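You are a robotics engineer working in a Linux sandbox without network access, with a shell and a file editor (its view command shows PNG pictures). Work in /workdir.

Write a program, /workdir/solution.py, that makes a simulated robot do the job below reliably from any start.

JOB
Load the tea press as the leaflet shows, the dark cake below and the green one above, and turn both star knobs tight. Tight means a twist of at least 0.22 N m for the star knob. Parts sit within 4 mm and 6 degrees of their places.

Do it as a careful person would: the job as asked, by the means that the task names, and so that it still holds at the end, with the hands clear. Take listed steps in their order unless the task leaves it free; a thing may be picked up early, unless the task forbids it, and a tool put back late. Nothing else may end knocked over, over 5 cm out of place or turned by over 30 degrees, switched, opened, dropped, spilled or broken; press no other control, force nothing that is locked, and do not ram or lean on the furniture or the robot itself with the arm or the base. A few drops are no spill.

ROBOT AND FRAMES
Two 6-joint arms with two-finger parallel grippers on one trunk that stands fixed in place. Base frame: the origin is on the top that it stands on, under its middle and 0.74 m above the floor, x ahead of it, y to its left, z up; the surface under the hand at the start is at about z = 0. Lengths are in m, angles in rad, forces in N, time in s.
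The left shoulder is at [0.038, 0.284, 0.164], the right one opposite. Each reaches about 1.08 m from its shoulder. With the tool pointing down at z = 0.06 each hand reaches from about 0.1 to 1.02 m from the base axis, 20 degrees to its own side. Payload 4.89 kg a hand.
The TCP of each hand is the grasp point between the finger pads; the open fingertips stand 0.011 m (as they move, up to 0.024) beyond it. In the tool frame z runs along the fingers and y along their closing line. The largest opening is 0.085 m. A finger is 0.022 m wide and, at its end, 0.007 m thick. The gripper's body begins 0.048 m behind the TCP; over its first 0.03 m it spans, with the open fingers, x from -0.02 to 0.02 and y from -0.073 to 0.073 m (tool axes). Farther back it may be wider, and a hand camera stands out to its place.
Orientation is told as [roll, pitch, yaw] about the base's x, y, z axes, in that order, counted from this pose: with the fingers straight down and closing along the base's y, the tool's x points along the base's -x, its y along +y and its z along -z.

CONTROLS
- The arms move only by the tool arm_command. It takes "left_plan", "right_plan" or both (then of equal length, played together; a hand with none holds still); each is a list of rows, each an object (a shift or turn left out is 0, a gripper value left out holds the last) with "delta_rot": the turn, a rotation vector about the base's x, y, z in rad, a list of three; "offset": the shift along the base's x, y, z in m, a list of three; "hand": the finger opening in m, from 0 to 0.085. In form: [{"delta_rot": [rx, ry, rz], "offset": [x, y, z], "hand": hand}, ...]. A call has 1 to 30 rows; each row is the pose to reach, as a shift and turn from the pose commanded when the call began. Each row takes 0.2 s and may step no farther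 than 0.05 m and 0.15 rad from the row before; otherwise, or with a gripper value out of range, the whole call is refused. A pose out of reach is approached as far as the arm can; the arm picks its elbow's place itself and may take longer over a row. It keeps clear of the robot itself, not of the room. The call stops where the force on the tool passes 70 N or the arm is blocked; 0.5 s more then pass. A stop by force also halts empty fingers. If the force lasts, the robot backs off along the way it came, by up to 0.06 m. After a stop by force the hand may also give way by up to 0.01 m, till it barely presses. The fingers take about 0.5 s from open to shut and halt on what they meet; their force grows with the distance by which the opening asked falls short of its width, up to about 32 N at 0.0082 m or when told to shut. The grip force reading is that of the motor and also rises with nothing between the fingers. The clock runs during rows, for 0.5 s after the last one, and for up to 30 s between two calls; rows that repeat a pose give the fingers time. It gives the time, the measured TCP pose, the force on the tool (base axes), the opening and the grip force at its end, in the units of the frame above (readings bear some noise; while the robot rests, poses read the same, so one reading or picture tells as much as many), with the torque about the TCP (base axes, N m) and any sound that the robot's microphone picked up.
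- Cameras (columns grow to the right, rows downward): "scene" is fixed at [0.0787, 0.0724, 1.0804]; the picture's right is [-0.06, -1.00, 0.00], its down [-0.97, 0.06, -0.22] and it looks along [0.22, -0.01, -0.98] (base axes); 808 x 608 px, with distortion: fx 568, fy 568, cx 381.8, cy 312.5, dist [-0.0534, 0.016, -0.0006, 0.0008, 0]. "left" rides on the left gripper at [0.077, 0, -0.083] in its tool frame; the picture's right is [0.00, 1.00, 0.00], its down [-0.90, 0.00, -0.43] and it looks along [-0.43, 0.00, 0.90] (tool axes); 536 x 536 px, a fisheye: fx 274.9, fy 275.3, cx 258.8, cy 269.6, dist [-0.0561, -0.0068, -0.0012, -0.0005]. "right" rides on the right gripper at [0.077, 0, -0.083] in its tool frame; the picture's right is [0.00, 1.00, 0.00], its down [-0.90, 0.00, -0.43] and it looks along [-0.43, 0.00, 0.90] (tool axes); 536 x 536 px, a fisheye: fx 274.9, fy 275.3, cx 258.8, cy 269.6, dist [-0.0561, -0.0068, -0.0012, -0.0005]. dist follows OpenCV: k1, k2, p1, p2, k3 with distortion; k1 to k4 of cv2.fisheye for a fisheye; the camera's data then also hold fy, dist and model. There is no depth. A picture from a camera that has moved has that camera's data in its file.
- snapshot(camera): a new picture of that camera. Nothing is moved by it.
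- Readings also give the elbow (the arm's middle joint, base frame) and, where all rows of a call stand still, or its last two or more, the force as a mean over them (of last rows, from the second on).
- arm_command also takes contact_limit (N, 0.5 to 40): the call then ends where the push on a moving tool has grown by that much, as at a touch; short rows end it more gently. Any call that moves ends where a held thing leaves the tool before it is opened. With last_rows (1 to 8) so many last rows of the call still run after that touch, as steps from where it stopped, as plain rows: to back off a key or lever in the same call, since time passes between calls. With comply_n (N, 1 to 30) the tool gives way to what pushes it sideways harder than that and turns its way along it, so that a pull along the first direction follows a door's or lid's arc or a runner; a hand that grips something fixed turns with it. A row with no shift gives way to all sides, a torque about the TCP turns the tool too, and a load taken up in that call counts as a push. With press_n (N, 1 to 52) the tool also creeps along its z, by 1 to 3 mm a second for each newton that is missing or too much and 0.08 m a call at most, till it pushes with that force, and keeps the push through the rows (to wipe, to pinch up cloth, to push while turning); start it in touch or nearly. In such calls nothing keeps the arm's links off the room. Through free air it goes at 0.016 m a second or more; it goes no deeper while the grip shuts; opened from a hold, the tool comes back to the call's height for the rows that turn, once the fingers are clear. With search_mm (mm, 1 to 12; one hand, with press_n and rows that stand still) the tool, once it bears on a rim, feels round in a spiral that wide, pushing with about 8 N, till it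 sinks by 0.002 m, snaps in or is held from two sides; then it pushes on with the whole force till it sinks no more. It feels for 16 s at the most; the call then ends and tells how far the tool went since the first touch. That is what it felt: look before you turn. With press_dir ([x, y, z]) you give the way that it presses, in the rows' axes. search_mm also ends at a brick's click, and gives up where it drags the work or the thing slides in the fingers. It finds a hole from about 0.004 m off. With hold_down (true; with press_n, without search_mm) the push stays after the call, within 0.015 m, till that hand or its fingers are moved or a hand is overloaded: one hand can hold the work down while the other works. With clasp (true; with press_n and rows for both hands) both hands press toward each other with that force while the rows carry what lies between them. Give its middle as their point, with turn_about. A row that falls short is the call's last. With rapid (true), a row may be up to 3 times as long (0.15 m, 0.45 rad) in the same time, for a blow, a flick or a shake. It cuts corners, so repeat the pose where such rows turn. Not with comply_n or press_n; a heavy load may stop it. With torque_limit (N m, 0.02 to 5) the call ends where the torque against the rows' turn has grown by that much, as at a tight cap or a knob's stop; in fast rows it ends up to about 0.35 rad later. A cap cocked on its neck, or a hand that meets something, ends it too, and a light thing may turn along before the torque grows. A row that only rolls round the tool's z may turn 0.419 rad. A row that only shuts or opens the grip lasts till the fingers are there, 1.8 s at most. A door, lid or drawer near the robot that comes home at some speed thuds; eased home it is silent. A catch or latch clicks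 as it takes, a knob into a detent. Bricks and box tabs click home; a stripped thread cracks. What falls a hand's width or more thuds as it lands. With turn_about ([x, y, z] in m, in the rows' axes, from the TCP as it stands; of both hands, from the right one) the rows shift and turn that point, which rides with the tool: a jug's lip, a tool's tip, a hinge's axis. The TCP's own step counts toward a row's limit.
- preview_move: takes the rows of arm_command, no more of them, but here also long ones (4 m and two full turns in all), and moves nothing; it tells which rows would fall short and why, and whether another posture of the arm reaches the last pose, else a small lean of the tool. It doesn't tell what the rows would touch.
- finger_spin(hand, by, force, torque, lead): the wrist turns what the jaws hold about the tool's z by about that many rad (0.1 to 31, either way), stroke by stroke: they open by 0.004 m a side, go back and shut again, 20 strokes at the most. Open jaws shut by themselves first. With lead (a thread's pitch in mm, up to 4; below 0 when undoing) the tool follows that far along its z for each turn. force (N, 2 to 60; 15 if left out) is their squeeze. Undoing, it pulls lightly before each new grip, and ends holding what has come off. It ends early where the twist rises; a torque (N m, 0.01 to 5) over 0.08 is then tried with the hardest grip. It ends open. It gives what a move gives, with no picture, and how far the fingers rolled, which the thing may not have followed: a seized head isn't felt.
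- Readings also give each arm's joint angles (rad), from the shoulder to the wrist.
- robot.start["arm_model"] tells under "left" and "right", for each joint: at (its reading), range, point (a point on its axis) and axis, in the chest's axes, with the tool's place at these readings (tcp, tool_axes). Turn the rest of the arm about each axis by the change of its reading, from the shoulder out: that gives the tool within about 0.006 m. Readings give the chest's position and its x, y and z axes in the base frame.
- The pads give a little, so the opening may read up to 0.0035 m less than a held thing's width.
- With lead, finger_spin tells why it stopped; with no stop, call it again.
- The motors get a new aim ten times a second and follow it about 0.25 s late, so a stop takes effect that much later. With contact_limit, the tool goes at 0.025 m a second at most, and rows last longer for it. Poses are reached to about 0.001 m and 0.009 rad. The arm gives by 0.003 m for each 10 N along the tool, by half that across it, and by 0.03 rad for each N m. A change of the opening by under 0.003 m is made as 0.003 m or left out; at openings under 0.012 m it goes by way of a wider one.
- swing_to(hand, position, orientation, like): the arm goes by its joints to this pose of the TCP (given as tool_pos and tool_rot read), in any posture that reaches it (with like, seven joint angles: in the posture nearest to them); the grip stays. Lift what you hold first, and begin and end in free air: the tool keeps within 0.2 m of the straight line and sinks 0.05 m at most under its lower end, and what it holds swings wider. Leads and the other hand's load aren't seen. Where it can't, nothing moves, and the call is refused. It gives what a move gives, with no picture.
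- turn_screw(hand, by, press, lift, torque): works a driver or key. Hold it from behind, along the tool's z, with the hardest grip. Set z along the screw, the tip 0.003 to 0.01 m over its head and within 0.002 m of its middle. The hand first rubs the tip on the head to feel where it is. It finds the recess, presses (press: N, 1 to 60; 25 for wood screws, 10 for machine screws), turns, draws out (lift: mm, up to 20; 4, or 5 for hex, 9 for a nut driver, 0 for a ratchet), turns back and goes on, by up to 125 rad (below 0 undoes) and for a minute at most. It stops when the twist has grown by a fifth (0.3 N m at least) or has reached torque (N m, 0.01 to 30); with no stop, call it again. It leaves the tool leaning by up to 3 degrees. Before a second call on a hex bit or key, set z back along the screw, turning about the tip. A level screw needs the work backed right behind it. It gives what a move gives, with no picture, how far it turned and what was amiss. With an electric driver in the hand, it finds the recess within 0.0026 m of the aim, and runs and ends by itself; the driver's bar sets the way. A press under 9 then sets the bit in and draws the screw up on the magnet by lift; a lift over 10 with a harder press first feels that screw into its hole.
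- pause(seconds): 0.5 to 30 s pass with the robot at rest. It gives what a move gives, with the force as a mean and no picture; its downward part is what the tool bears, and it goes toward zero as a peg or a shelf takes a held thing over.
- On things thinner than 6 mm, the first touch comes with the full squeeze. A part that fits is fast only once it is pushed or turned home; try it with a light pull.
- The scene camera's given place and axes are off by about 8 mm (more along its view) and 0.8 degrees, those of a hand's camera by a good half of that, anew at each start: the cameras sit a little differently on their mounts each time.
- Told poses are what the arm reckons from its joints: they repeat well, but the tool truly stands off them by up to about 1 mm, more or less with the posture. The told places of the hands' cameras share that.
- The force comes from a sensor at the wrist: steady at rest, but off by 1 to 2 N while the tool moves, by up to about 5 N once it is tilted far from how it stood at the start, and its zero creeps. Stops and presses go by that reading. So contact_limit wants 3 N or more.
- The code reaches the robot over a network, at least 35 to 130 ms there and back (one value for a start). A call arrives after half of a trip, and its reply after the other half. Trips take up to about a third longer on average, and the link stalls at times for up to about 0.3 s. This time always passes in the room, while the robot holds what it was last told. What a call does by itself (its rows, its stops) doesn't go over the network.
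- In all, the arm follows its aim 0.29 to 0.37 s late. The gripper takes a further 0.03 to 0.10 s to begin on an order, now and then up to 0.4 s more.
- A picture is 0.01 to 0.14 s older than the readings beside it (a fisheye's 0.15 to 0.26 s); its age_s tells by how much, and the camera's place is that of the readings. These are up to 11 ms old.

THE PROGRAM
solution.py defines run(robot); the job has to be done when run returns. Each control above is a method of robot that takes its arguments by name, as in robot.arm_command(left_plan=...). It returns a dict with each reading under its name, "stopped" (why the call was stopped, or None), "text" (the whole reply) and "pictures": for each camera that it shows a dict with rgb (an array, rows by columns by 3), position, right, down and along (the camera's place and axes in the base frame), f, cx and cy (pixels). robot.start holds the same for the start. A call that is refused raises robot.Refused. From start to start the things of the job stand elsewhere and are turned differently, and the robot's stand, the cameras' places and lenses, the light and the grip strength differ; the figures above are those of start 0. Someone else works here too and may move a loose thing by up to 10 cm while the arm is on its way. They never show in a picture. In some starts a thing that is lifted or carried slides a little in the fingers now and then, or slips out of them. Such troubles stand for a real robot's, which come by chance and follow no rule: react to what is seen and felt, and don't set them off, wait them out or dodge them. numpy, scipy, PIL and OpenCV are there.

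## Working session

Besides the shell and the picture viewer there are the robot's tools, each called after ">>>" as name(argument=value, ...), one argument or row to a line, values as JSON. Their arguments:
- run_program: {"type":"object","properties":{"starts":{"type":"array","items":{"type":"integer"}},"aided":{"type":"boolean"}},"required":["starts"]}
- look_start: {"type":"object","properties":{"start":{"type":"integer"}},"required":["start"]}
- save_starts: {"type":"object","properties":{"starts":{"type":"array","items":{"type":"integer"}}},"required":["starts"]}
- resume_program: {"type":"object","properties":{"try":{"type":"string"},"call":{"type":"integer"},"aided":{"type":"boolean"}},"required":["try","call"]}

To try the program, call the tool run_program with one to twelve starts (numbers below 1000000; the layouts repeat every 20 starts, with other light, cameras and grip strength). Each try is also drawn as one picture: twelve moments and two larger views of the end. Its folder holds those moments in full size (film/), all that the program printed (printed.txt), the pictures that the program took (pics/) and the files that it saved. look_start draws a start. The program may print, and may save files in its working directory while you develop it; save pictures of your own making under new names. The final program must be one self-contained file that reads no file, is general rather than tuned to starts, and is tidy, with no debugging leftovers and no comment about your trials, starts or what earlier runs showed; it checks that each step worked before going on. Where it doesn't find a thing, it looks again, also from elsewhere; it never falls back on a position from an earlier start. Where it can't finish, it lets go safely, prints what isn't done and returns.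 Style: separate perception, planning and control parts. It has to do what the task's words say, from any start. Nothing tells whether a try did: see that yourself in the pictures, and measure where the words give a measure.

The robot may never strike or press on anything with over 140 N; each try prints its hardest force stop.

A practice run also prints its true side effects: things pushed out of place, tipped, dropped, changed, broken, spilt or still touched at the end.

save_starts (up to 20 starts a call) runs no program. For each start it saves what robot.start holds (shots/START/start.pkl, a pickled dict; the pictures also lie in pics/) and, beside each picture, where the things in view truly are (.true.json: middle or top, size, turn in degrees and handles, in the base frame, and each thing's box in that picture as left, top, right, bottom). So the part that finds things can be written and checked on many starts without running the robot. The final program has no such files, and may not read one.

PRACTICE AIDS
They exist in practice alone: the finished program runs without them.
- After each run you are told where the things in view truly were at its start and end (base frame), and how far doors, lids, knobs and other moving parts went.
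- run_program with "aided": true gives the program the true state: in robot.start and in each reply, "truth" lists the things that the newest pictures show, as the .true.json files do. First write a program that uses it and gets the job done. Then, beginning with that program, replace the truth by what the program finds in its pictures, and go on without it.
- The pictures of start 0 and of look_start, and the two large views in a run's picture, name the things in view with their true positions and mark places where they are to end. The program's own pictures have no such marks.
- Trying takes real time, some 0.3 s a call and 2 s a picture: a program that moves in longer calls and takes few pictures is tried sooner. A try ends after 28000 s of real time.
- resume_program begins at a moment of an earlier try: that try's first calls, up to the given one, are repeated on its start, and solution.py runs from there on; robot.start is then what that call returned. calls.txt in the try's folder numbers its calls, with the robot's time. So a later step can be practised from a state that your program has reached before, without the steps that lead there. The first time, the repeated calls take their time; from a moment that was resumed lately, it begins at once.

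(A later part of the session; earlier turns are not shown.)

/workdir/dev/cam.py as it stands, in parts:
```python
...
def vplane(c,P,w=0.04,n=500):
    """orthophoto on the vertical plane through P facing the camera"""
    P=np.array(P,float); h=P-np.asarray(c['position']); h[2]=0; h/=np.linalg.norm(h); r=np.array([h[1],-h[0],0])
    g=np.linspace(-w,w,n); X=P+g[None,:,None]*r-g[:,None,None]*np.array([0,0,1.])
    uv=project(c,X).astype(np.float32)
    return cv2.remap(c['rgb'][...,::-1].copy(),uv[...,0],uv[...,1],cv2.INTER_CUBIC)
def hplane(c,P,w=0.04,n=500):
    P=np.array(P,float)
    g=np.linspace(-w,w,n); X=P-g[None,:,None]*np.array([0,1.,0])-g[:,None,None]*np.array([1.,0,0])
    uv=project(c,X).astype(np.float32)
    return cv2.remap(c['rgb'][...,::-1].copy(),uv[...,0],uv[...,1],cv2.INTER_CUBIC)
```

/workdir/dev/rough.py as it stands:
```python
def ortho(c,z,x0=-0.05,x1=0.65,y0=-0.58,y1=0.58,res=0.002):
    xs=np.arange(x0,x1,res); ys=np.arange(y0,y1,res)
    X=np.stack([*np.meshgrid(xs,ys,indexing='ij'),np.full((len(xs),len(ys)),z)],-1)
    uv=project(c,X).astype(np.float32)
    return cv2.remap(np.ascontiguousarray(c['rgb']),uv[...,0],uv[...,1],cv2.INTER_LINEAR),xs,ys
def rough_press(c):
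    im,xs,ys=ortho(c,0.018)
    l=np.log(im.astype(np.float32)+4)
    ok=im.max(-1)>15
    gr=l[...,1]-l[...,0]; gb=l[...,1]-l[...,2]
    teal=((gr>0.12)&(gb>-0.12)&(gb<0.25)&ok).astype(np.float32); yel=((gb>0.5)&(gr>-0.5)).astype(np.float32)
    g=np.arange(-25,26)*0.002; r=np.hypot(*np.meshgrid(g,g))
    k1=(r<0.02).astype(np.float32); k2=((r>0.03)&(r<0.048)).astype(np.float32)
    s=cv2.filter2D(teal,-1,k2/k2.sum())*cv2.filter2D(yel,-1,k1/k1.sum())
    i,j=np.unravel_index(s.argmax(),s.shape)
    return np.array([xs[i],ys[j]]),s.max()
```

>>> run_program(
  starts=[20,21,22,23,24,25,26,27,28,29],
  aided=true,
)

```text
start 20: the program ran to its end; ended at 39 s after 25 calls; force stops 0; side effects: none; picture: runs/004_start20/film.png
truly, at the start (base frame, m): mould ring middle [0.432, 0.061, 0.015], turned -159.0 degrees; dark tea cake middle [0.286, 0.331, 0.009], turned 177.0 degrees; plunger middle [0.426, 0.32, 0.012], turned -98.0 degrees; mould ring middle [0.283, -0.139, 0.015], turned 74.0 degrees; green tea cake middle [0.38, -0.145, 0.009], turned 70.0 degrees; plunger middle [0.17, -0.243, 0.012], turned 97.0 degrees; pressure cap middle [0.181, 0.211, 0.011], turned -104.0 degrees; yoke bar middle [0.18, 0.057, 0.009], turned -87.0 degrees; star knob middle [0.334, -0.355, 0.012], turned 138.0 degrees; star knob middle [0.09, 0.037, 0.012], turned 130.0 degrees; leaflet middle [0.613, 0.154, 0.133], turned -83.0 degrees
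truly, at the end (base frame, m): mould ring middle [0.432, 0.061, 0.015], turned -159.0 degrees; dark tea cake middle [0.286, 0.331, 0.009], turned 177.0 degrees; plunger middle [0.426, 0.32, 0.012], turned -98.0 degrees; mould ring middle [0.283, -0.139, 0.015], turned 74.0 degrees; green tea cake middle [0.38, -0.145, 0.009], turned 70.0 degrees; plunger middle [0.17, -0.243, 0.012], turned 97.0 degrees; pressure cap middle [0.181, 0.211, 0.011], turned -104.0 degrees; yoke bar middle [0.18, 0.057, 0.009], turned -87.0 degrees; star knob middle [0.334, -0.355, 0.012], turned 138.0 degrees; star knob middle [0.09, 0.037, 0.012], turned 130.0 degrees; leaflet middle [0.613, 0.154, 0.133], turned -83.0 degrees
[(array([0.312, 0.052]), np.float32(0.8594956)), (array([0.302, 0.056]), np.float32(0.68057793)), (array([0.318, 0.054]), np.float32(1.0))]
[0.318 0.054 0.3  ] 0 [0.3178, 0.0539, 0.2999] [0.0, 0.0, 0.0]
[0.318 0.054 0.185] -1.4 [0.3177, 0.0538, 0.185] [-0.002, 0.002, -1.4]
[0.318 0.054 0.185] 0 [0.3178, 0.0538, 0.1849] [0.0, 0.002, -0.002]
[0.318 0.054 0.185] 1.4 [0.3178, 0.0538, 0.1847] [0.0, 0.002, 1.401]
[0.318 0.054 0.3  ] 0 [0.3173, 0.0542, 0.3002] [0.0, 0.0, 0.0]
[0.318 0.054 0.185] -1.4 [0.3182, 0.0542, 0.1852] [-0.004, 0.0, -1.398]
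[0.318 0.054 0.185] 0 [0.3181, 0.0543, 0.1851] [-0.002, 0.0, 0.004]
[0.318 0.054 0.185] 1.4 [0.318, 0.0543, 0.1849] [0.0, 0.0, 1.4]
real 82.29170083999634

start 21: the program ran to its end; ended at 40 s after 25 calls; force stops 0; side effects: none; picture: runs/004_start21/film.png
truly, at the start (base frame, m): mould ring middle [0.432, 0.21, 0.015], turned -99.0 degrees; dark tea cake middle [0.034, 0.179, 0.009], turned 121.0 degrees; plunger middle [0.347, 0.306, 0.012], turned 87.0 degrees; mould ring middle [0.215, -0.249, 0.015], turned 14.0 degrees; green tea cake middle [0.458, -0.092, 0.009], turned -128.0 degrees; plunger middle [0.433, 0.045, 0.012], turned 131.0 degrees; pressure cap middle [0.25, 0.35, 0.011], turned 157.0 degrees; yoke bar middle [0.166, 0.149, 0.009], turned -78.0 degrees; star knob middle [0.259, -0.123, 0.012], turned 36.0 degrees; star knob middle [0.333, -0.081, 0.012], turned -89.0 degrees; leaflet middle [0.649, 0.007, 0.133], turned -89.0 degrees
truly, at the end (base frame, m): mould ring middle [0.432, 0.21, 0.015], turned -99.0 degrees; dark tea cake middle [0.034, 0.179, 0.009], turned 121.0 degrees; plunger middle [0.347, 0.306, 0.012], turned 87.0 degrees; mould ring middle [0.215, -0.249, 0.015], turned 14.0 degrees; green tea cake middle [0.458, -0.092, 0.009], turned -128.0 degrees; plunger middle [0.433, 0.045, 0.012], turned 131.0 degrees; pressure cap middle [0.25, 0.35, 0.011], turned 157.0 degrees; yoke bar middle [0.166, 0.149, 0.009], turned -78.0 degrees; star knob middle [0.259, -0.123, 0.012], turned 36.0 degrees; star knob middle [0.333, -0.081, 0.012], turned -89.0 degrees
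[(array([0.314, 0.098]), np.float32(0.9240477)), (array([0.316, 0.098]), np.float32(0.701561)), (array([0.316, 0.086]), np.float32(1.0))]
[0.316 0.086 0.3  ] 0 [0.3154, 0.086, 0.3005] [0.0, 0.0, 0.002]
[0.316 0.086 0.185] -1.4 [0.316, 0.0858, 0.185] [-0.004, 0.002, -1.401]
[0.316 0.086 0.185] 0 [0.3159, 0.086, 0.1847] [-0.002, 0.002, -0.002]
[0.316 0.086 0.185] 1.4 [0.3159, 0.0861, 0.185] [-0.002, 0.003, 1.402]
[0.316 0.086 0.3  ] 0 [0.3156, 0.0862, 0.2997] [0.002, -0.002, -0.002]
[0.316 0.086 0.185] -1.4 [0.3161, 0.0862, 0.1848] [-0.002, -0.002, -1.396]
[0.316 0.086 0.185] 0 [0.3161, 0.086, 0.1846] [-0.002, -0.003, 0.002]
[0.316 0.086 0.185] 1.4 [0.3161, 0.0861, 0.1846] [0.0, 0.002, 1.399]
real 85.76517748832703

start 22: the program ran to its end; ended at 38 s after 25 calls; force stops 0; side effects: none; picture: runs/004_start22/film.png
truly, at the start (base frame, m): mould ring middle [0.327, 0.232, 0.015], turned 33.0 degrees; dark tea cake middle [0.305, 0.374, 0.009], turned 39.0 degrees; plunger middle [0.343, 0.468, 0.012], turned -19.0 degrees; mould ring middle [0.476, 0.158, 0.015], turned -125.0 degrees; green tea cake middle [0.294, -0.161, 0.009], turned -54.0 degrees; plunger middle [0.402, -0.155, 0.012], turned 111.0 degrees; pressure cap middle [0.109, 0.236, 0.011], turned -6.0 degrees; yoke bar middle [0.113, 0.029, 0.009], turned -77.0 degrees; star knob middle [0.263, -0.376, 0.012], turned -105.0 degrees; star knob middle [0.474, 0.023, 0.012], turned -2.0 degrees; leaflet middle [0.654, 0.097, 0.133], turned -86.0 degrees
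truly, at the end (base frame, m): mould ring middle [0.327, 0.232, 0.015], turned 33.0 degrees; dark tea cake middle [0.305, 0.374, 0.009], turned 39.0 degrees; plunger middle [0.343, 0.468, 0.012], turned -19.0 degrees; mould ring middle [0.476, 0.158, 0.015], turned -125.0 degrees; green tea cake middle [0.294, -0.161, 0.009], turned -54.0 degrees; plunger middle [0.402, -0.155, 0.012], turned 111.0 degrees; pressure cap middle [0.109, 0.236, 0.011], turned -6.0 degrees; yoke bar middle [0.113, 0.029, 0.009], turned -77.0 degrees; star knob middle [0.263, -0.376, 0.012], turned -105.0 degrees; star knob middle [0.474, 0.023, 0.012], turned -2.0 degrees; leaflet middle [0.654, 0.097, 0.133], turned -86.0 degrees
[(array([0.37 , 0.044]), np.float32(0.8740809)), (array([0.366, 0.064]), np.float32(0.9005304)), (array([0.372, 0.042]), np.float32(1.0))]
[0.372 0.042 0.3  ] 0 [0.372, 0.0418, 0.2998] [0.0, 0.0, 0.0]
[0.372 0.042 0.185] -1.4 [0.3723, 0.0419, 0.1851] [0.0, 0.002, -1.4]
[0.372 0.042 0.185] 0 [0.3723, 0.0418, 0.1849] [0.002, 0.0, 0.002]
[0.372 0.042 0.185] 1.4 [0.3724, 0.0417, 0.1847] [0.004, 0.0, 1.398]
[0.372 0.042 0.3  ] 0 [0.3713, 0.0419, 0.2999] [0.0, 0.0, 0.0]
[0.372 0.042 0.185] -1.4 [0.3722, 0.0424, 0.185] [-0.004, -0.002, -1.4]
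[0.372 0.042 0.185] 0 [0.3721, 0.0422, 0.1847] [-0.002, -0.002, 0.0]
[0.372 0.042 0.185] 1.4 [0.372, 0.0423, 0.1849] [0.0, -0.003, 1.396]
real 75.23204779624939

start 23: the program ran to its end; ended at 39 s after 25 calls; force stops 0; side effects: none; picture: runs/004_start23/film.png
truly, at the start (base frame, m): mould ring middle [0.256, 0.08, 0.015], turned -53.0 degrees; dark tea cake middle [0.041, -0.1, 0.009], turned -99.0 degrees; plunger middle [0.343, 0.194, 0.012], turned -140.0 degrees; mould ring middle [0.064, -0.193, 0.015], turned -87.0 degrees; green tea cake middle [0.152, -0.174, 0.009], turned -150.0 degrees; plunger middle [0.274, -0.124, 0.012], turned 150.0 degrees; pressure cap middle [0.176, 0.196, 0.011], turned 15.0 degrees; yoke bar middle [0.028, 0.149, 0.009], turned 59.0 degrees; star knob middle [0.333, -0.365, 0.012], turned -170.0 degrees; star knob middle [0.241, -0.336, 0.012], turned -125.0 degrees; leaflet middle [0.457, -0.092, 0.133], turned -95.0 degrees
truly, at the end (base frame, m): mould ring middle [0.256, 0.08, 0.015], turned -53.0 degrees; dark tea cake middle [0.041, -0.1, 0.009], turned -99.0 degrees; plunger middle [0.343, 0.194, 0.012], turned -140.0 degrees; mould ring middle [0.064, -0.193, 0.015], turned -87.0 degrees; green tea cake middle [0.152, -0.174, 0.009], turned -150.0 degrees; plunger middle [0.274, -0.124, 0.012], turned 150.0 degrees; pressure cap middle [0.176, 0.196, 0.011], turned 15.0 degrees; yoke bar middle [0.028, 0.149, 0.009], turned 59.0 degrees; star knob middle [0.333, -0.365, 0.012], turned -170.0 degrees; star knob middle [0.241, -0.336, 0.012], turned -125.0 degrees; leaflet middle [0.457, -0.092, 0.133], turned -95.0 degrees
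[(array([1.66000000e-01, 5.55111512e-16]), np.float32(0.9044118)), (array([ 0.17 , -0.004]), np.float32(0.9494485)), (array([0.18 , 0.002]), np.float32(1.0))]
[0.18  0.002 0.3  ] 0 [0.1797, 0.002, 0.3004] [0.0, 0.0, 0.0]
[0.18  0.002 0.185] -1.4 [0.1797, 0.0017, 0.1848] [-0.002, 0.0, -1.398]
[0.18  0.002 0.185] 0 [0.1796, 0.0017, 0.1847] [0.0, 0.0, 0.002]
[0.18  0.002 0.185] 1.4 [0.1796, 0.0017, 0.1851] [0.002, 0.0, 1.401]
[0.18  0.002 0.3  ] 0 [0.1794, 0.0017, 0.2998] [0.0, 0.0, 0.0]
[0.18  0.002 0.185] -1.4 [0.1799, 0.0019, 0.1853] [0.002, 0.004, -1.398]
[0.18  0.002 0.185] 0 [0.1798, 0.002, 0.1851] [0.004, 0.003, -0.005]
[0.18  0.002 0.185] 1.4 [0.1797, 0.0021, 0.1849] [0.004, -0.001, 1.398]
real 80.91210269927979

start 24: the program ran to its end; ended at 38 s after 25 calls; force stops 0; side effects: none; picture: runs/004_start24/film.png
truly, at the start (base frame, m): mould ring middle [0.193, 0.361, 0.015], turned -171.0 degrees; dark tea cake middle [0.035, 0.209, 0.009], turned -29.0 degrees; plunger middle [0.426, 0.233, 0.012], turned 127.0 degrees; mould ring middle [0.199, -0.076, 0.015], turned 136.0 degrees; green tea cake middle [0.374, -0.186, 0.009], turned -91.0 degrees; plunger middle [0.363, -0.113, 0.012], turned 79.0 degrees; pressure cap middle [0.292, 0.332, 0.011], turned 109.0 degrees; yoke bar middle [0.163, 0.093, 0.009], turned 65.0 degrees; star knob middle [0.379, -0.368, 0.012], turned -137.0 degrees; star knob middle [0.259, -0.285, 0.012], turned 38.0 degrees; leaflet middle [0.615, 0.125, 0.133], turned -100.0 degrees
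truly, at the end (base frame, m): mould ring middle [0.193, 0.361, 0.015], turned -171.0 degrees; dark tea cake middle [0.035, 0.209, 0.009], turned -29.0 degrees; plunger middle [0.426, 0.233, 0.012], turned 127.0 degrees; mould ring middle [0.199, -0.076, 0.015], turned 136.0 degrees; green tea cake middle [0.374, -0.186, 0.009], turned -91.0 degrees; plunger middle [0.363, -0.113, 0.012], turned 79.0 degrees; pressure cap middle [0.292, 0.332, 0.011], turned 109.0 degrees; yoke bar middle [0.163, 0.093, 0.009], turned 65.0 degrees; star knob middle [0.379, -0.368, 0.012], turned -137.0 degrees; star knob middle [0.259, -0.285, 0.012], turned 38.0 degrees; leaflet middle [0.615, 0.125, 0.133], turned -100.0 degrees
[(array([0.31, 0.04]), np.float32(0.8187681)), (array([0.316, 0.052]), np.float32(0.7639164)), (array([0.306, 0.04 ]), np.float32(1.0))]
[0.306 0.04  0.3  ] 0 [0.3058, 0.0403, 0.3005] [0.0, 0.0, -0.002]
[0.306 0.04  0.185] -1.4 [0.3062, 0.0398, 0.1854] [0.002, -0.001, -1.398]
[0.306 0.04  0.185] 0 [0.3062, 0.0397, 0.1852] [0.002, -0.002, -0.002]
[0.306 0.04  0.185] 1.4 [0.3062, 0.0396, 0.1851] [0.003, -0.002, 1.396]
[0.306 0.04  0.3  ] 0 [0.3054, 0.04, 0.2997] [0.002, -0.002, 0.0]
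[0.306 0.04  0.185] -1.4 [0.3059, 0.0398, 0.1851] [-0.001, 0.004, -1.401]
[0.306 0.04  0.185] 0 [0.3057, 0.0398, 0.185] [0.002, 0.002, -0.001]
[0.306 0.04  0.185] 1.4 [0.3056, 0.0398, 0.1849] [0.002, 0.0, 1.402]
real 69.3228690624237

start 25: the program ran to its end; ended at 40 s after 25 calls; force stops 0; side effects: none; picture: runs/004_start25/film.png
truly, at the start (base frame, m): mould ring middle [0.199, 0.231, 0.015], turned 38.0 degrees; dark tea cake middle [0.397, 0.398, 0.009], turned -83.0 degrees; plunger middle [0.069, 0.166, 0.012], turned 94.0 degrees; mould ring middle [0.362, -0.127, 0.015], turned 74.0 degrees; green tea cake middle [0.422, -0.03, 0.009], turned 85.0 degrees; plunger middle [0.156, -0.053, 0.012], turned -4.0 degrees; pressure cap middle [0.27, 0.439, 0.011], turned 28.0 degrees; yoke bar middle [0.415, 0.253, 0.009], turned 131.0 degrees; star knob middle [0.171, 0.039, 0.012], turned 29.0 degrees; star knob middle [0.443, -0.301, 0.012], turned -158.0 degrees; leaflet middle [0.603, 0.053, 0.133], turned -90.0 degrees
truly, at the end (base frame, m): mould ring middle [0.199, 0.231, 0.015], turned 38.0 degrees; dark tea cake middle [0.397, 0.398, 0.009], turned -83.0 degrees; plunger middle [0.069, 0.166, 0.012], turned 94.0 degrees; mould ring middle [0.362, -0.127, 0.015], turned 74.0 degrees; green tea cake middle [0.422, -0.03, 0.009], turned 85.0 degrees; plunger middle [0.156, -0.053, 0.012], turned -4.0 degrees; pressure cap middle [0.27, 0.439, 0.011], turned 28.0 degrees; yoke bar middle [0.415, 0.253, 0.009], turned 131.0 degrees; star knob middle [0.171, 0.039, 0.012], turned 29.0 degrees; star knob middle [0.443, -0.301, 0.012], turned -158.0 degrees; leaflet middle [0.603, 0.053, 0.133], turned -90.0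 degrees
[(array([0.312, 0.096]), np.float32(0.92952627)), (array([0.31 , 0.116]), np.float32(0.66489875)), (array([0.314, 0.102]), np.float32(1.0))]
[0.314 0.102 0.3  ] 0 [0.3136, 0.1021, 0.2999] [0.002, 0.0, 0.0]
[0.314 0.102 0.185] -1.4 [0.3144, 0.1018, 0.1854] [0.0, 0.004, -1.398]
[0.314 0.102 0.185] 0 [0.3144, 0.1019, 0.1853] [0.002, 0.004, -0.002]
[0.314 0.102 0.185] 1.4 [0.3144, 0.102, 0.1849] [0.003, 0.001, 1.398]
[0.314 0.102 0.3  ] 0 [0.3136, 0.1021, 0.3002] [0.0, 0.0, 0.0]
[0.314 0.102 0.185] -1.4 [0.3142, 0.1024, 0.1851] [0.0, 0.004, -1.4]
[0.314 0.102 0.185] 0 [0.314, 0.1024, 0.1849] [0.0, 0.003, -0.003]
[0.314 0.102 0.185] 1.4 [0.3139, 0.1025, 0.1851] [0.002, -0.002, 1.402]
real 78.75996661186218

start 26: the program ran to its end; ended at 38 s after 25 calls; force stops 0; side effects: none; picture: runs/004_start26/film.png
truly, at the start (base frame, m): mould ring middle [0.365, 0.259, 0.015], turned -6.0 degrees; dark tea cake middle [0.569, 0.279, 0.009], turned 176.0 degrees; plunger middle [0.486, 0.049, 0.012], turned 135.0 degrees; mould ring middle [0.211, 0.06, 0.015], turned 178.0 degrees; green tea cake middle [0.29, -0.238, 0.009], turned -70.0 degrees; plunger middle [0.298, -0.13, 0.012], turned -41.0 degrees; pressure cap middle [0.277, 0.258, 0.011], turned -85.0 degrees; yoke bar middle [0.477, 0.16, 0.009], turned -9.0 degrees; star knob middle [0.299, -0.356, 0.012], turned 118.0 degrees; star knob middle [0.468, -0.223, 0.012], turned 54.0 degrees; leaflet middle [0.698, 0.006, 0.133], turned -90.0 degrees
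truly, at the end (base frame, m): mould ring middle [0.365, 0.259, 0.015], turned -6.0 degrees; dark tea cake middle [0.569, 0.279, 0.009], turned 176.0 degrees; plunger middle [0.486, 0.049, 0.012], turned 135.0 degrees; mould ring middle [0.211, 0.06, 0.015], turned 178.0 degrees; green tea cake middle [0.29, -0.238, 0.009], turned -70.0 degrees; plunger middle [0.298, -0.13, 0.012], turned -41.0 degrees; pressure cap middle [0.277, 0.258, 0.011], turned -85.0 degrees; yoke bar middle [0.477, 0.16, 0.009], turned -9.0 degrees; star knob middle [0.299, -0.356, 0.012], turned 118.0 degrees; star knob middle [0.468, -0.223, 0.012], turned 54.0 degrees
[(array([0.372, 0.048]), np.float32(0.8602941)), (array([0.36 , 0.046]), np.float32(0.9143202)), (array([0.36 , 0.036]), np.float32(1.0))]
[0.36  0.036 0.3  ] 0 [0.3597, 0.0365, 0.2996] [0.0, 0.0, 0.0]
[0.36  0.036 0.185] -1.4 [0.36, 0.0363, 0.185] [-0.002, -0.002, -1.396]
[0.36  0.036 0.185] 0 [0.3599, 0.0362, 0.1848] [-0.002, -0.002, 0.0]
[0.36  0.036 0.185] 1.4 [0.3599, 0.0361, 0.1851] [0.0, -0.001, 1.4]
[0.36  0.036 0.3  ] 0 [0.3601, 0.0365, 0.2996] [-0.002, -0.002, 0.002]
[0.36  0.036 0.185] -1.4 [0.3602, 0.0364, 0.1847] [-0.004, -0.002, -1.402]
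[0.36  0.036 0.185] 0 [0.3601, 0.0362, 0.1847] [-0.004, -0.002, -0.004]
[0.36  0.036 0.185] 1.4 [0.3601, 0.0362, 0.1851] [0.004, 0.003, 1.4]
real 76.61565899848938

start 27: the program ran to its end; ended at 38 s after 25 calls; force stops 0; side effects: none; picture: runs/004_start27/film.png
truly, at the start (base frame, m): mould ring middle [0.151, 0.081, 0.015], turned 161.0 degrees; dark tea cake middle [0.507, 0.269, 0.009], turned -31.0 degrees; plunger middle [0.358, 0.147, 0.012], turned -29.0 degrees; mould ring middle [0.405, -0.445, 0.015], turned -154.0 degrees; green tea cake middle [0.24, -0.216, 0.009], turned -127.0 degrees; plunger middle [0.501, -0.05, 0.012], turned 172.0 degrees; pressure cap middle [0.184, 0.273, 0.011], turned -21.0 degrees; yoke bar middle [0.234, -0.07, 0.009], turned -99.0 degrees; star knob middle [0.515, 0.027, 0.012], turned -62.0 degrees; star knob middle [0.323, -0.279, 0.012], turned -84.0 degrees; leaflet middle [0.71, 0.062, 0.133], turned -89.0 degrees
truly, at the end (base frame, m): mould ring middle [0.151, 0.081, 0.015], turned 161.0 degrees; dark tea cake middle [0.507, 0.269, 0.009], turned -31.0 degrees; plunger middle [0.358, 0.147, 0.012], turned -29.0 degrees; mould ring middle [0.405, -0.445, 0.015], turned -154.0 degrees; green tea cake middle [0.24, -0.216, 0.009], turned -127.0 degrees; plunger middle [0.501, -0.05, 0.012], turned 172.0 degrees; pressure cap middle [0.184, 0.273, 0.011], turned -21.0 degrees; yoke bar middle [0.234, -0.07, 0.009], turned -99.0 degrees; star knob middle [0.515, 0.027, 0.012], turned -62.0 degrees; star knob middle [0.323, -0.279, 0.012], turned -84.0 degrees
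[(array([ 0.36 , -0.064]), np.float32(0.87803763)), (array([ 0.37 , -0.054]), np.float32(0.8786765)), (array([ 0.372, -0.052]), np.float32(0.9078592))]
[ 0.372 -0.052  0.3  ] 0 [0.3714, -0.0521, 0.2997] [0.0, 0.0, 0.0]
[ 0.372 -0.052  0.185] -1.4 [0.3717, -0.0524, 0.1852] [0.002, 0.002, -1.396]
[ 0.372 -0.052  0.185] 0 [0.3717, -0.0524, 0.1851] [0.003, 0.002, 0.002]
[ 0.372 -0.052  0.185] 1.4 [0.3718, -0.0524, 0.185] [0.0, -0.002, 1.402]
[ 0.372 -0.052  0.3  ] 0 [0.3716, -0.052, 0.2995] [0.0, 0.0, 0.0]
[ 0.372 -0.052  0.185] -1.4 [0.3723, -0.0525, 0.1848] [-0.004, -0.001, -1.399]
[ 0.372 -0.052  0.185] 0 [0.3718, -0.0523, 0.1848] [-0.004, -0.002, 0.0]
[ 0.372 -0.052  0.185] 1.4 [0.3718, -0.0523, 0.1846] [-0.002, -0.002, 1.399]
real 73.44433355331421

start 28: the program ran to its end; ended at 41 s after 25 calls; force stops 0; side effects: none; picture: runs/004_start28/film.png
truly, at the start (base frame, m): mould ring middle [0.162, 0.136, 0.015], turned 116.0 degrees; dark tea cake middle [0.362, 0.117, 0.009], turned 68.0 degrees; plunger middle [0.47, -0.22, 0.012], turned 40.0 degrees; mould ring middle [0.22, -0.041, 0.015], turned 40.0 degrees; green tea cake middle [0.327, -0.299, 0.009], turned -24.0 degrees; plunger middle [0.187, -0.141, 0.012], turned 49.0 degrees; pressure cap middle [0.273, 0.243, 0.011], turned 151.0 degrees; yoke bar middle [0.475, 0.011, 0.009], turned 109.0 degrees; star knob middle [0.182, -0.275, 0.012], turned 42.0 degrees; star knob middle [0.486, -0.364, 0.012], turned 14.0 degrees; leaflet middle [0.658, -0.139, 0.133], turned -94.0 degrees
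truly, at the end (base frame, m): mould ring middle [0.162, 0.136, 0.015], turned 116.0 degrees; dark tea cake middle [0.362, 0.117, 0.009], turned 68.0 degrees; plunger middle [0.47, -0.22, 0.012], turned 40.0 degrees; mould ring middle [0.22, -0.041, 0.015], turned 40.0 degrees; green tea cake middle [0.327, -0.299, 0.009], turned -24.0 degrees; plunger middle [0.187, -0.141, 0.012], turned 49.0 degrees; pressure cap middle [0.273, 0.243, 0.011], turned 151.0 degrees; yoke bar middle [0.475, 0.011, 0.009], turned 109.0 degrees; star knob middle [0.182, -0.275, 0.012], turned 42.0 degrees; star knob middle [0.486, -0.364, 0.012], turned 14.0 degrees; leaflet middle [0.658, -0.139, 0.133], turned -94.0 degrees
[(array([ 0.362, -0.042]), np.float32(0.8756539)), (array([ 0.364, -0.056]), np.float32(0.8986982)), (array([ 0.282, -0.196]), np.float32(0.12471372))]
[ 0.364 -0.056  0.3  ] 0 [0.3632, -0.0559, 0.3001] [0.0, -0.002, 0.0]
[ 0.364 -0.056  0.185] -1.4 [0.3635, -0.0562, 0.1849] [0.0, 0.006, -1.402]
[ 0.364 -0.056  0.185] 0 [0.3633, -0.0563, 0.1848] [0.002, 0.003, -0.002]
[ 0.364 -0.056  0.185] 1.4 [0.3633, -0.0564, 0.1847] [0.0, 0.004, 1.403]
[ 0.364 -0.056  0.3  ] 0 [0.3637, -0.056, 0.2996] [0.0, 0.0, 0.0]
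[ 0.364 -0.056  0.185] -1.4 [0.364, -0.056, 0.185] [-0.003, -0.002, -1.398]
[ 0.364 -0.056  0.185] 0 [0.3639, -0.056, 0.1848] [-0.004, -0.002, 0.002]
[ 0.364 -0.056  0.185] 1.4 [0.3639, -0.056, 0.1852] [-0.002, -0.002, 1.402]
real 82.16427540779114

start 29: the program ran to its end; ended at 41 s after 25 calls; force stops 0; side effects: none; picture: runs/004_start29/film.png
truly, at the start (base frame, m): mould ring middle [0.328, 0.218, 0.015], turned -5.0 degrees; dark tea cake middle [0.375, 0.459, 0.009], turned 106.0 degrees; plunger middle [0.133, 0.146, 0.012], turned 172.0 degrees; mould ring middle [0.5, -0.052, 0.015], turned -34.0 degrees; green tea cake middle [0.338, -0.293, 0.009], turned 66.0 degrees; plunger middle [0.375, -0.177, 0.012], turned 173.0 degrees; pressure cap middle [0.229, 0.327, 0.011], turned -139.0 degrees; yoke bar middle [0.245, -0.073, 0.009], turned 81.0 degrees; star knob middle [0.404, 0.193, 0.012], turned -13.0 degrees; star knob middle [0.497, -0.206, 0.012], turned 8.0 degrees; leaflet middle [0.678, 0.063, 0.133], turned -97.0 degrees
truly, at the end (base frame, m): mould ring middle [0.328, 0.218, 0.015], turned -5.0 degrees; dark tea cake middle [0.375, 0.459, 0.009], turned 106.0 degrees; plunger middle [0.133, 0.146, 0.012], turned 172.0 degrees; mould ring middle [0.5, -0.052, 0.015], turned -34.0 degrees; green tea cake middle [0.338, -0.293, 0.009], turned 66.0 degrees; plunger middle [0.375, -0.177, 0.012], turned 173.0 degrees; pressure cap middle [0.229, 0.327, 0.011], turned -139.0 degrees; yoke bar middle [0.245, -0.073, 0.009], turned 81.0 degrees; star knob middle [0.404, 0.193, 0.012], turned -13.0 degrees; star knob middle [0.497, -0.206, 0.012], turned 8.0 degrees
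[(array([0.372, 0.042]), np.float32(0.8584559)), (array([0.364, 0.06 ]), np.float32(0.8891454)), (array([0.358, 0.056]), np.float32(1.0))]
[0.358 0.056 0.3  ] 0 [0.3579, 0.0556, 0.2996] [0.0, 0.0, 0.002]
[0.358 0.056 0.185] -1.4 [0.3583, 0.0554, 0.1847] [-0.004, 0.002, -1.401]
[0.358 0.056 0.185] 0 [0.3584, 0.0554, 0.1847] [-0.003, 0.002, -0.002]
[0.358 0.056 0.185] 1.4 [0.3584, 0.0553, 0.1845] [-0.002, 0.003, 1.398]
[0.358 0.056 0.3  ] 0 [0.3577, 0.0562, 0.3004] [0.0, 0.002, 0.002]
[0.358 0.056 0.185] -1.4 [0.3581, 0.0559, 0.185] [-0.004, 0.0, -1.398]
[0.358 0.056 0.185] 0 [0.358, 0.0558, 0.1849] [0.0, 0.0, -0.002]
[0.358 0.056 0.185] 1.4 [0.358, 0.0558, 0.1847] [0.002, 0.0, 1.396]
real 76.93039011955261
```

```bash
cd /workdir; python3 - <<'E'
import pickle,cv2,numpy as np,sys
sys.path.insert(0,'dev'); from cam import *
exec(open('dev/rough.py').read())
rows=[]
for st in (23,28):
    out=pickle.load(open(f'runs/004_start{st}/out.pkl','rb'))
    P=[o['pictures'][c] for t,c,o in out]
    rows.append(np.hstack([cv2.rotate(P[i]['rgb'][...,::-1],cv2.ROTATE_180) for i in (0,4,9)]))
cv2.imwrite('dev/a.png',np.vstack(rows))
out=pickle.load(open(f'runs/004_start20/out.pkl','rb'))
P=[o['pictures'][c] for t,c,o in out]
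p=[0.312,0.05,0.014]
cv2.imwrite('dev/b.png',np.hstack([hplane(P[i],p,0.125,750)[150:600] for i in (4,5)]))
E
```

```text
(no output)
```

View /workdir/dev/a.png

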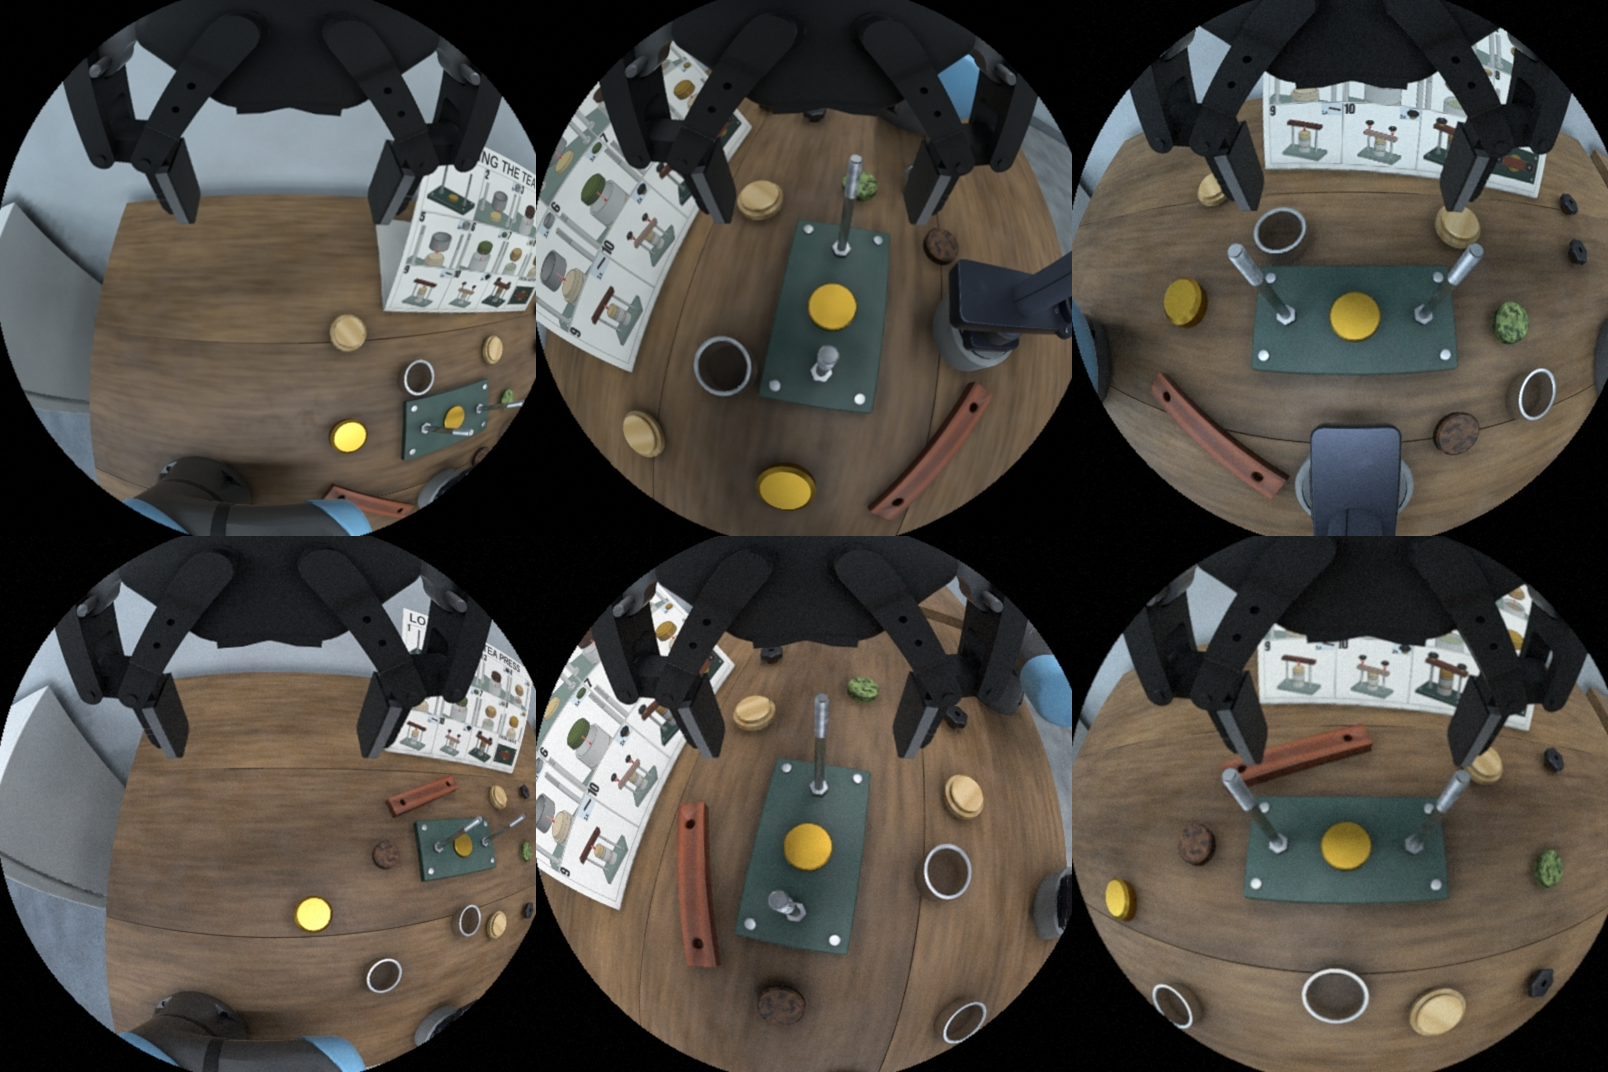

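View /workdir/dev/b.png

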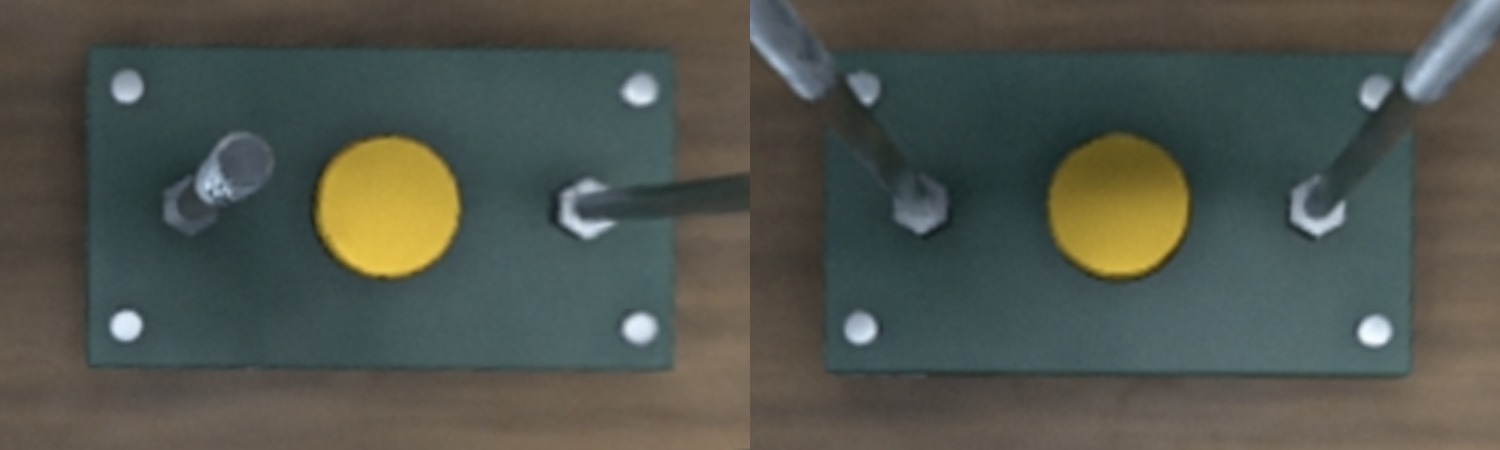

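```bash
mkdir -p /workdir/src; cd /workdir; cat > dev/eng.py <<'E'
import numpy as np, cv2
from scipy.spatial.transform import Rotation
UP=np.array([0,0,1.])
def turn(v): return Rotation.from_rotvec(v).as_matrix()
def spin(a):
    c,s=np.cos(a),np.sin(a); return np.array([[c,-s,0],[s,c,0],[0,0,1.]])
class View:
    def __init__(self,picture,correction=None):
        self.picture=picture
        self.image=cv2.GaussianBlur(np.asarray(picture['rgb'],np.float32),(0,0),0.6)
        axes=np.array([picture[k] for k in ('right','down','along')],float).T
        u,_,vt=np.linalg.svd(axes)
        self.told=(np.array(picture['position'],float),u@vt)
        self.correct(np.zeros(6) if correction is None else correction)
    def correct(self,c):
        p,A=self.told
        self.position=p+A@c[:3]; self.axes=A@turn(c[3:])
    def project(self,points):
        c=self.picture; k=c['dist']
        x,y,z=np.moveaxis((points-self.position)@self.axes,-1,0)
        if c['model']=='fisheye':
            r=np.hypot(x,y)+1e-12; t=np.arctan2(r,z); t2=t*t
            s=t*(1+t2*(k[0]+t2*(k[1]+t2*(k[2]+t2*k[3]))))/r
            u,v=x*s,y*s
        else:
            a,b=x/z,y/z; r2=a*a+b*b; s=1+r2*(k[0]+r2*(k[1]+r2*k[4]))
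            u=a*s+2*k[2]*a*b+k[3]*(r2+2*a*a); v=b*s+k[2]*(r2+2*b*b)+2*k[3]*a*b
        return np.stack([c['cx']+c['f']*u,c['cy']+c['fy']*v],-1)
    def pixels(self,uv):
        uv=uv.astype(np.float32)
        return cv2.remap(self.image,uv[...,0],uv[...,1],cv2.INTER_LINEAR)
def circle(c,r,n=48):
    a=np.arange(n)*2*np.pi/n; N=np.stack([np.cos(a),np.sin(a),0*a],1)
    return np.array(c)+r*N,N
def find_edges(view,P,N,reach,weights=None):
    uv=view.project(P); t=view.project(P+1e-4*np.cross(UP,N))-uv
    n=np.stack([t[:,1],-t[:,0]],1); n/=np.linalg.norm(n,axis=1,keepdims=True)
    out=np.sum((view.project(P+1e-4*N)-uv)*n,1); n*=np.sign(out)[:,None]
    s=np.arange(-reach-1,reach+1.01,0.25)
    col=view.pixels(uv[:,None]+s[None,:,None]*n[:,None])
    g=col[:,:-4]-col[:,4:]; s=s[2:-2]
    g=np.linalg.norm(g,axis=2) if weights is None else g@np.array(weights)
    i=np.clip(np.argmax(g,1),2,len(s)-3); k=np.arange(len(P))
    a,b,c=g[k,i-2],g[k,i],g[k,i+2]
    d=s[i]+np.clip(0.25*(a-c)/np.minimum(a-2*b+c,-1e-6),-.5,.5)
    return uv+d[:,None]*n,n,b
E
cat > dev/calib_geo.py <<'E'
import pickle,sys
exec(open('dev/cam.py').read()); exec(open('dev/rough.py').read()); exec(open('dev/eng.py').read())
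from scipy.optimize import least_squares
# geometry: plate hx,hy,z ; boss r,z ; screw x,y,z,r
G0=np.array([0.095,0.052,0.014,0.023,0.02,0.083,0.039,0.015,0.0053])
def model(pose,G,cam):
    hx,hy,hz,br,bz,sx,sy,sz,sr=G
    C=[(*circle([0,0,bz],br,64),(.5,.5,-.3))]
    for a in (-1,1):
        for b in (-1,1): C.append((*circle([a*sx,b*sy,sz],sr,16),(.4,.3,.3)))
    R=spin(pose[2]); o=np.array([pose[0],pose[1],0]); c=(cam-o)@R
    for a in (-1,1):
        t=np.linspace(-.9,.9,24)
        C.append((np.stack([t*hx,0*t+a*hy,0*t+(hz if a*c[1]<0.052 else 0)],1),np.tile([0,a,0.],(24,1)),(-1.,.5,.5)))
        t=np.linspace(-.9,.9,14)
        C.append((np.stack([0*t+a*hx,t*hy,0*t+(hz if a*c[0]<0.095 else 0)],1),np.tile([a,0,0.],(14,1)),(-1.,.5,.5)))
    return [(P@R.T+o,N@R.T,w) for P,N,w in C]
def fit(views,pose,G,free=False,x0=None):
    x=np.r_[pose,np.zeros(6),G] if x0 is None else x0
    cams=[v.told[0].copy() for v in views]
    for reach in ((14,8,4,2,2) if x0 is None else (2,2)):
        M=[]
        for v,c in zip(views,cams):
            v.correct(x[3:9]); M.append([find_edges(v,P,N,reach,w) for P,N,w in model(x[:3],x[9:],c)])
        def res(y):
            r=[]
            for v,c,m in zip(views,cams,M):
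                v.correct(y[3:9])
                P=np.vstack([p for p,_,_ in model(y[:3],y[9:],c)])
                r.append(np.sum((v.project(P)-np.vstack([e[0] for e in m]))*np.vstack([e[1] for e in m]),1))
            pri=np.full(9,1e-6 if not free or reach>2 else 1e-2)
            return np.r_[np.concatenate(r),y[3:6]/0.01,y[6:9]/0.02,(y[9:]-G)/pri]
        s=least_squares(res,x,loss='cauchy',f_scale=reach/5,x_scale=1e-3,max_nfev=12); x=s.x
    return x,np.median(np.abs(s.fun))
if __name__=='__main__':
    np.set_printoptions(precision=2,suppress=True,linewidth=200)
    cal={}
    for st in range(20,30):
        out=pickle.load(open(f'runs/004_start{st}/out.pkl','rb'))
        for side in ('left','right'):
            pics=[o['pictures'][c] for t,c,o in out if c==side and t=='cal']
            p=np.mean([rough_press(q)[0] for q in pics],0)
            x,e=fit([View(q) for q in pics],[*p,np.pi/2],G0,True)
            cal[st,side]=x
            print(st,side[0],x[:2]*1e3,np.degrees(x[2]).round(2),x[3:9]*1e3,x[9:]*1e3,round(e,2))
    print(np.median([x[9:] for x in cal.values()],0)*1e3)
    pickle.dump(cal,open('dev/cal.pkl','wb'))
E
time python3 dev/calib_geo.py
```

```text
20 l [314.41  49.11] 89.61 [-3.55 -5.75  5.07 -1.7   1.72  1.66] [99.48 54.5   4.   22.82 12.19 85.69 39.96  7.15  5.09] 0.16
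20 r [314.44  50.05] 89.5 [ 0.86  3.12 14.09 -7.46  0.95  0.17] [99.39 54.5   9.82 22.77 18.36 85.6  39.84 13.12  5.2 ] 0.14
21 l [314.74  99.87] 90.06 [-1.42 -4.14  8.2   4.18  1.18  1.12] [100.51  55.19   1.26  22.97  10.19  86.57  40.27   4.96   5.17] 0.17
21 r [314.58 101.  ] 89.96 [ 1.85 -7.29  5.17  2.7   0.07 -1.29] [99.45 54.59  2.65 22.8  11.68 85.5  39.81  6.45  5.15] 0.16
22 l [364.43  50.12] 90.18 [ 0.52 -0.31  4.88  6.42  9.45  1.4 ] [99.18 54.4  14.23 22.84 22.98 85.38 39.74 17.65  5.2 ] 0.17
22 r [365.6  50.7] 89.99 [-6.19 -6.47  9.9  -1.58 -3.58 -1.14] [99.8  54.69  4.75 22.88 13.48 85.9  40.    8.31  5.18] 0.15
23 l [163.55  -0.15] 89.88 [ 3.59 -3.51 -1.99 -9.69  3.63  1.12] [98.84 54.16  8.93 22.75 16.64 85.27 39.66 11.93  5.08] 0.16
23 r [164.55   0.89] 89.54 [ 0.78 -6.06  3.17 -3.26  7.42  4.05] [99.15 54.3   9.9  22.84 17.73 85.61 39.82 12.83  5.13] 0.17
24 l [314.13  49.41] 89.62 [ 1.38 -7.95 17.07  2.61  4.84  1.2 ] [99.66 54.65  3.08 22.99 11.27 85.76 39.96  6.59  5.16] 0.16
24 r [314.52  51.44] 90.03 [ 0.43 -8.76 12.41  5.32  4.65  1.03] [99.82 54.83  1.08 22.79 10.34 85.72 39.96  5.16  5.09] 0.17
25 l [315.56  99.5 ] 89.98 [-3.69 -0.55  6.73  3.56  5.41  2.96] [99.42 54.5   8.87 23.07 16.87 85.56 39.87 12.22  5.22] 0.18
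25 r [314.47  99.94] 89.87 [-2.67 -3.26 18.51  7.13 -7.41 -1.23] [98.93 54.29  3.17 22.83 11.2  85.24 39.76  6.5   5.15] 0.19
26 l [365.8  49.7] 90.74 [ 1.49 -5.85  8.37 -2.82  6.39  0.64] [100.21  55.     1.35  23.14   9.49  86.13  40.13   4.93   5.18] 0.17
26 r [365.06  49.04] 90.11 [-0.06 -2.18  7.73 -1.23  1.68  4.61] [99.65 54.65  4.58 22.75 13.22 85.8  39.97  7.89  5.14] 0.17
27 l [366.38 -49.97] 89.81 [6.81 2.28 5.94 3.89 5.96 1.22] [99.64 54.63 11.83 22.81 20.6  85.86 40.01 15.08  5.21] 0.15
27 r [364.93 -50.69] 89.96 [ 3.32 -6.15  8.31 -2.48 -2.71 -2.64] [99.77 54.73  5.68 22.78 14.36 85.87 40.04  9.19  5.13] 0.16
28 l [365.28 -50.44] 89.85 [-2.09 -5.01  1.22 -4.37  1.49  0.7 ] [99.72 54.72  3.18 22.94 11.26 85.86 40.01  6.33  5.15] 0.18
28 r [364.73 -50.07] 89.86 [ 4.45 -1.55 12.49 -1.78 -0.64 -1.2 ] [99.98 54.9  -0.64 23.    7.92 86.03 40.04  3.03  5.22] 0.23
29 l [364.38  50.16] 90.07 [ 4.97 -4.74 10.62  9.62  3.46  0.45] [99.85 54.81  4.79 22.86 13.35 86.01 40.05  8.27  5.09] 0.18
29 r [364.51  50.81] 89.79 [-0.25 -6.76 12.22 -7.66 -4.32 -2.18] [99.79 54.68  3.2  22.87 11.59 85.84 39.98  6.68  5.16] 0.16
[99.65 54.65  4.29 22.84 12.7  85.78 39.97  7.52  5.15]
real	0m16.422s
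user	0m29.335s
sys	0m0.620s
```

```bash
cd /workdir; cat > dev/t1.py <<'E'
exec(open('dev/calib_geo.py').read().split("if __name__")[0])
np.set_printoptions(precision=2,suppress=True,linewidth=200)
G1=np.array([0.0998,0.0548,0.014,0.0229,0.0224,0.086,0.040,0.0174,0.00515])
cal={}; rows=[]
for st in range(20,30):
    out=pickle.load(open(f'runs/004_start{st}/out.pkl','rb'))
    for side in ('left','right'):
        pics=[o['pictures'][c] for t,c,o in out if c==side and t=='cal']
        p=np.mean([rough_press(q)[0] for q in pics],0)
        V=[View(q) for q in pics]
        x,e=fit(V,[*p,np.pi/2],G1,False)
        cal[st,side]=x
        if st in (20,23) and side=='left':
            r=[]
            for v in V[1:]:
                v.correct(x[3:9]); c=dict(v.picture,position=v.position,right=v.axes[:,0],down=v.axes[:,1],along=v.axes[:,2])
                for s in (-1,1):
                    P=np.r_[x[:2],0.15]+spin(x[2])@[s*0.066,0,0]
                    im=vplane(c,P,0.03,480)[:,120:360].copy(); im[240,::4]=(0,0,255); im[::4,120]=(0,0,255); r.append(im)
            rows.append(np.hstack(r))
print(np.mean([x[3:9] for x in cal.values()],0)*1e3,np.std([x[3:9] for x in cal.values()],0)*1e3)
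pickle.dump(cal,open('dev/cal.pkl','wb'))
cv2.imwrite('dev/a.png',np.vstack(rows))
E
python3 dev/t1.py
```

```text
[ 0.52 -0.21 -0.03  0.1   1.97  0.82] [3.12 2.56 4.75 5.13 4.11 2.08]
```

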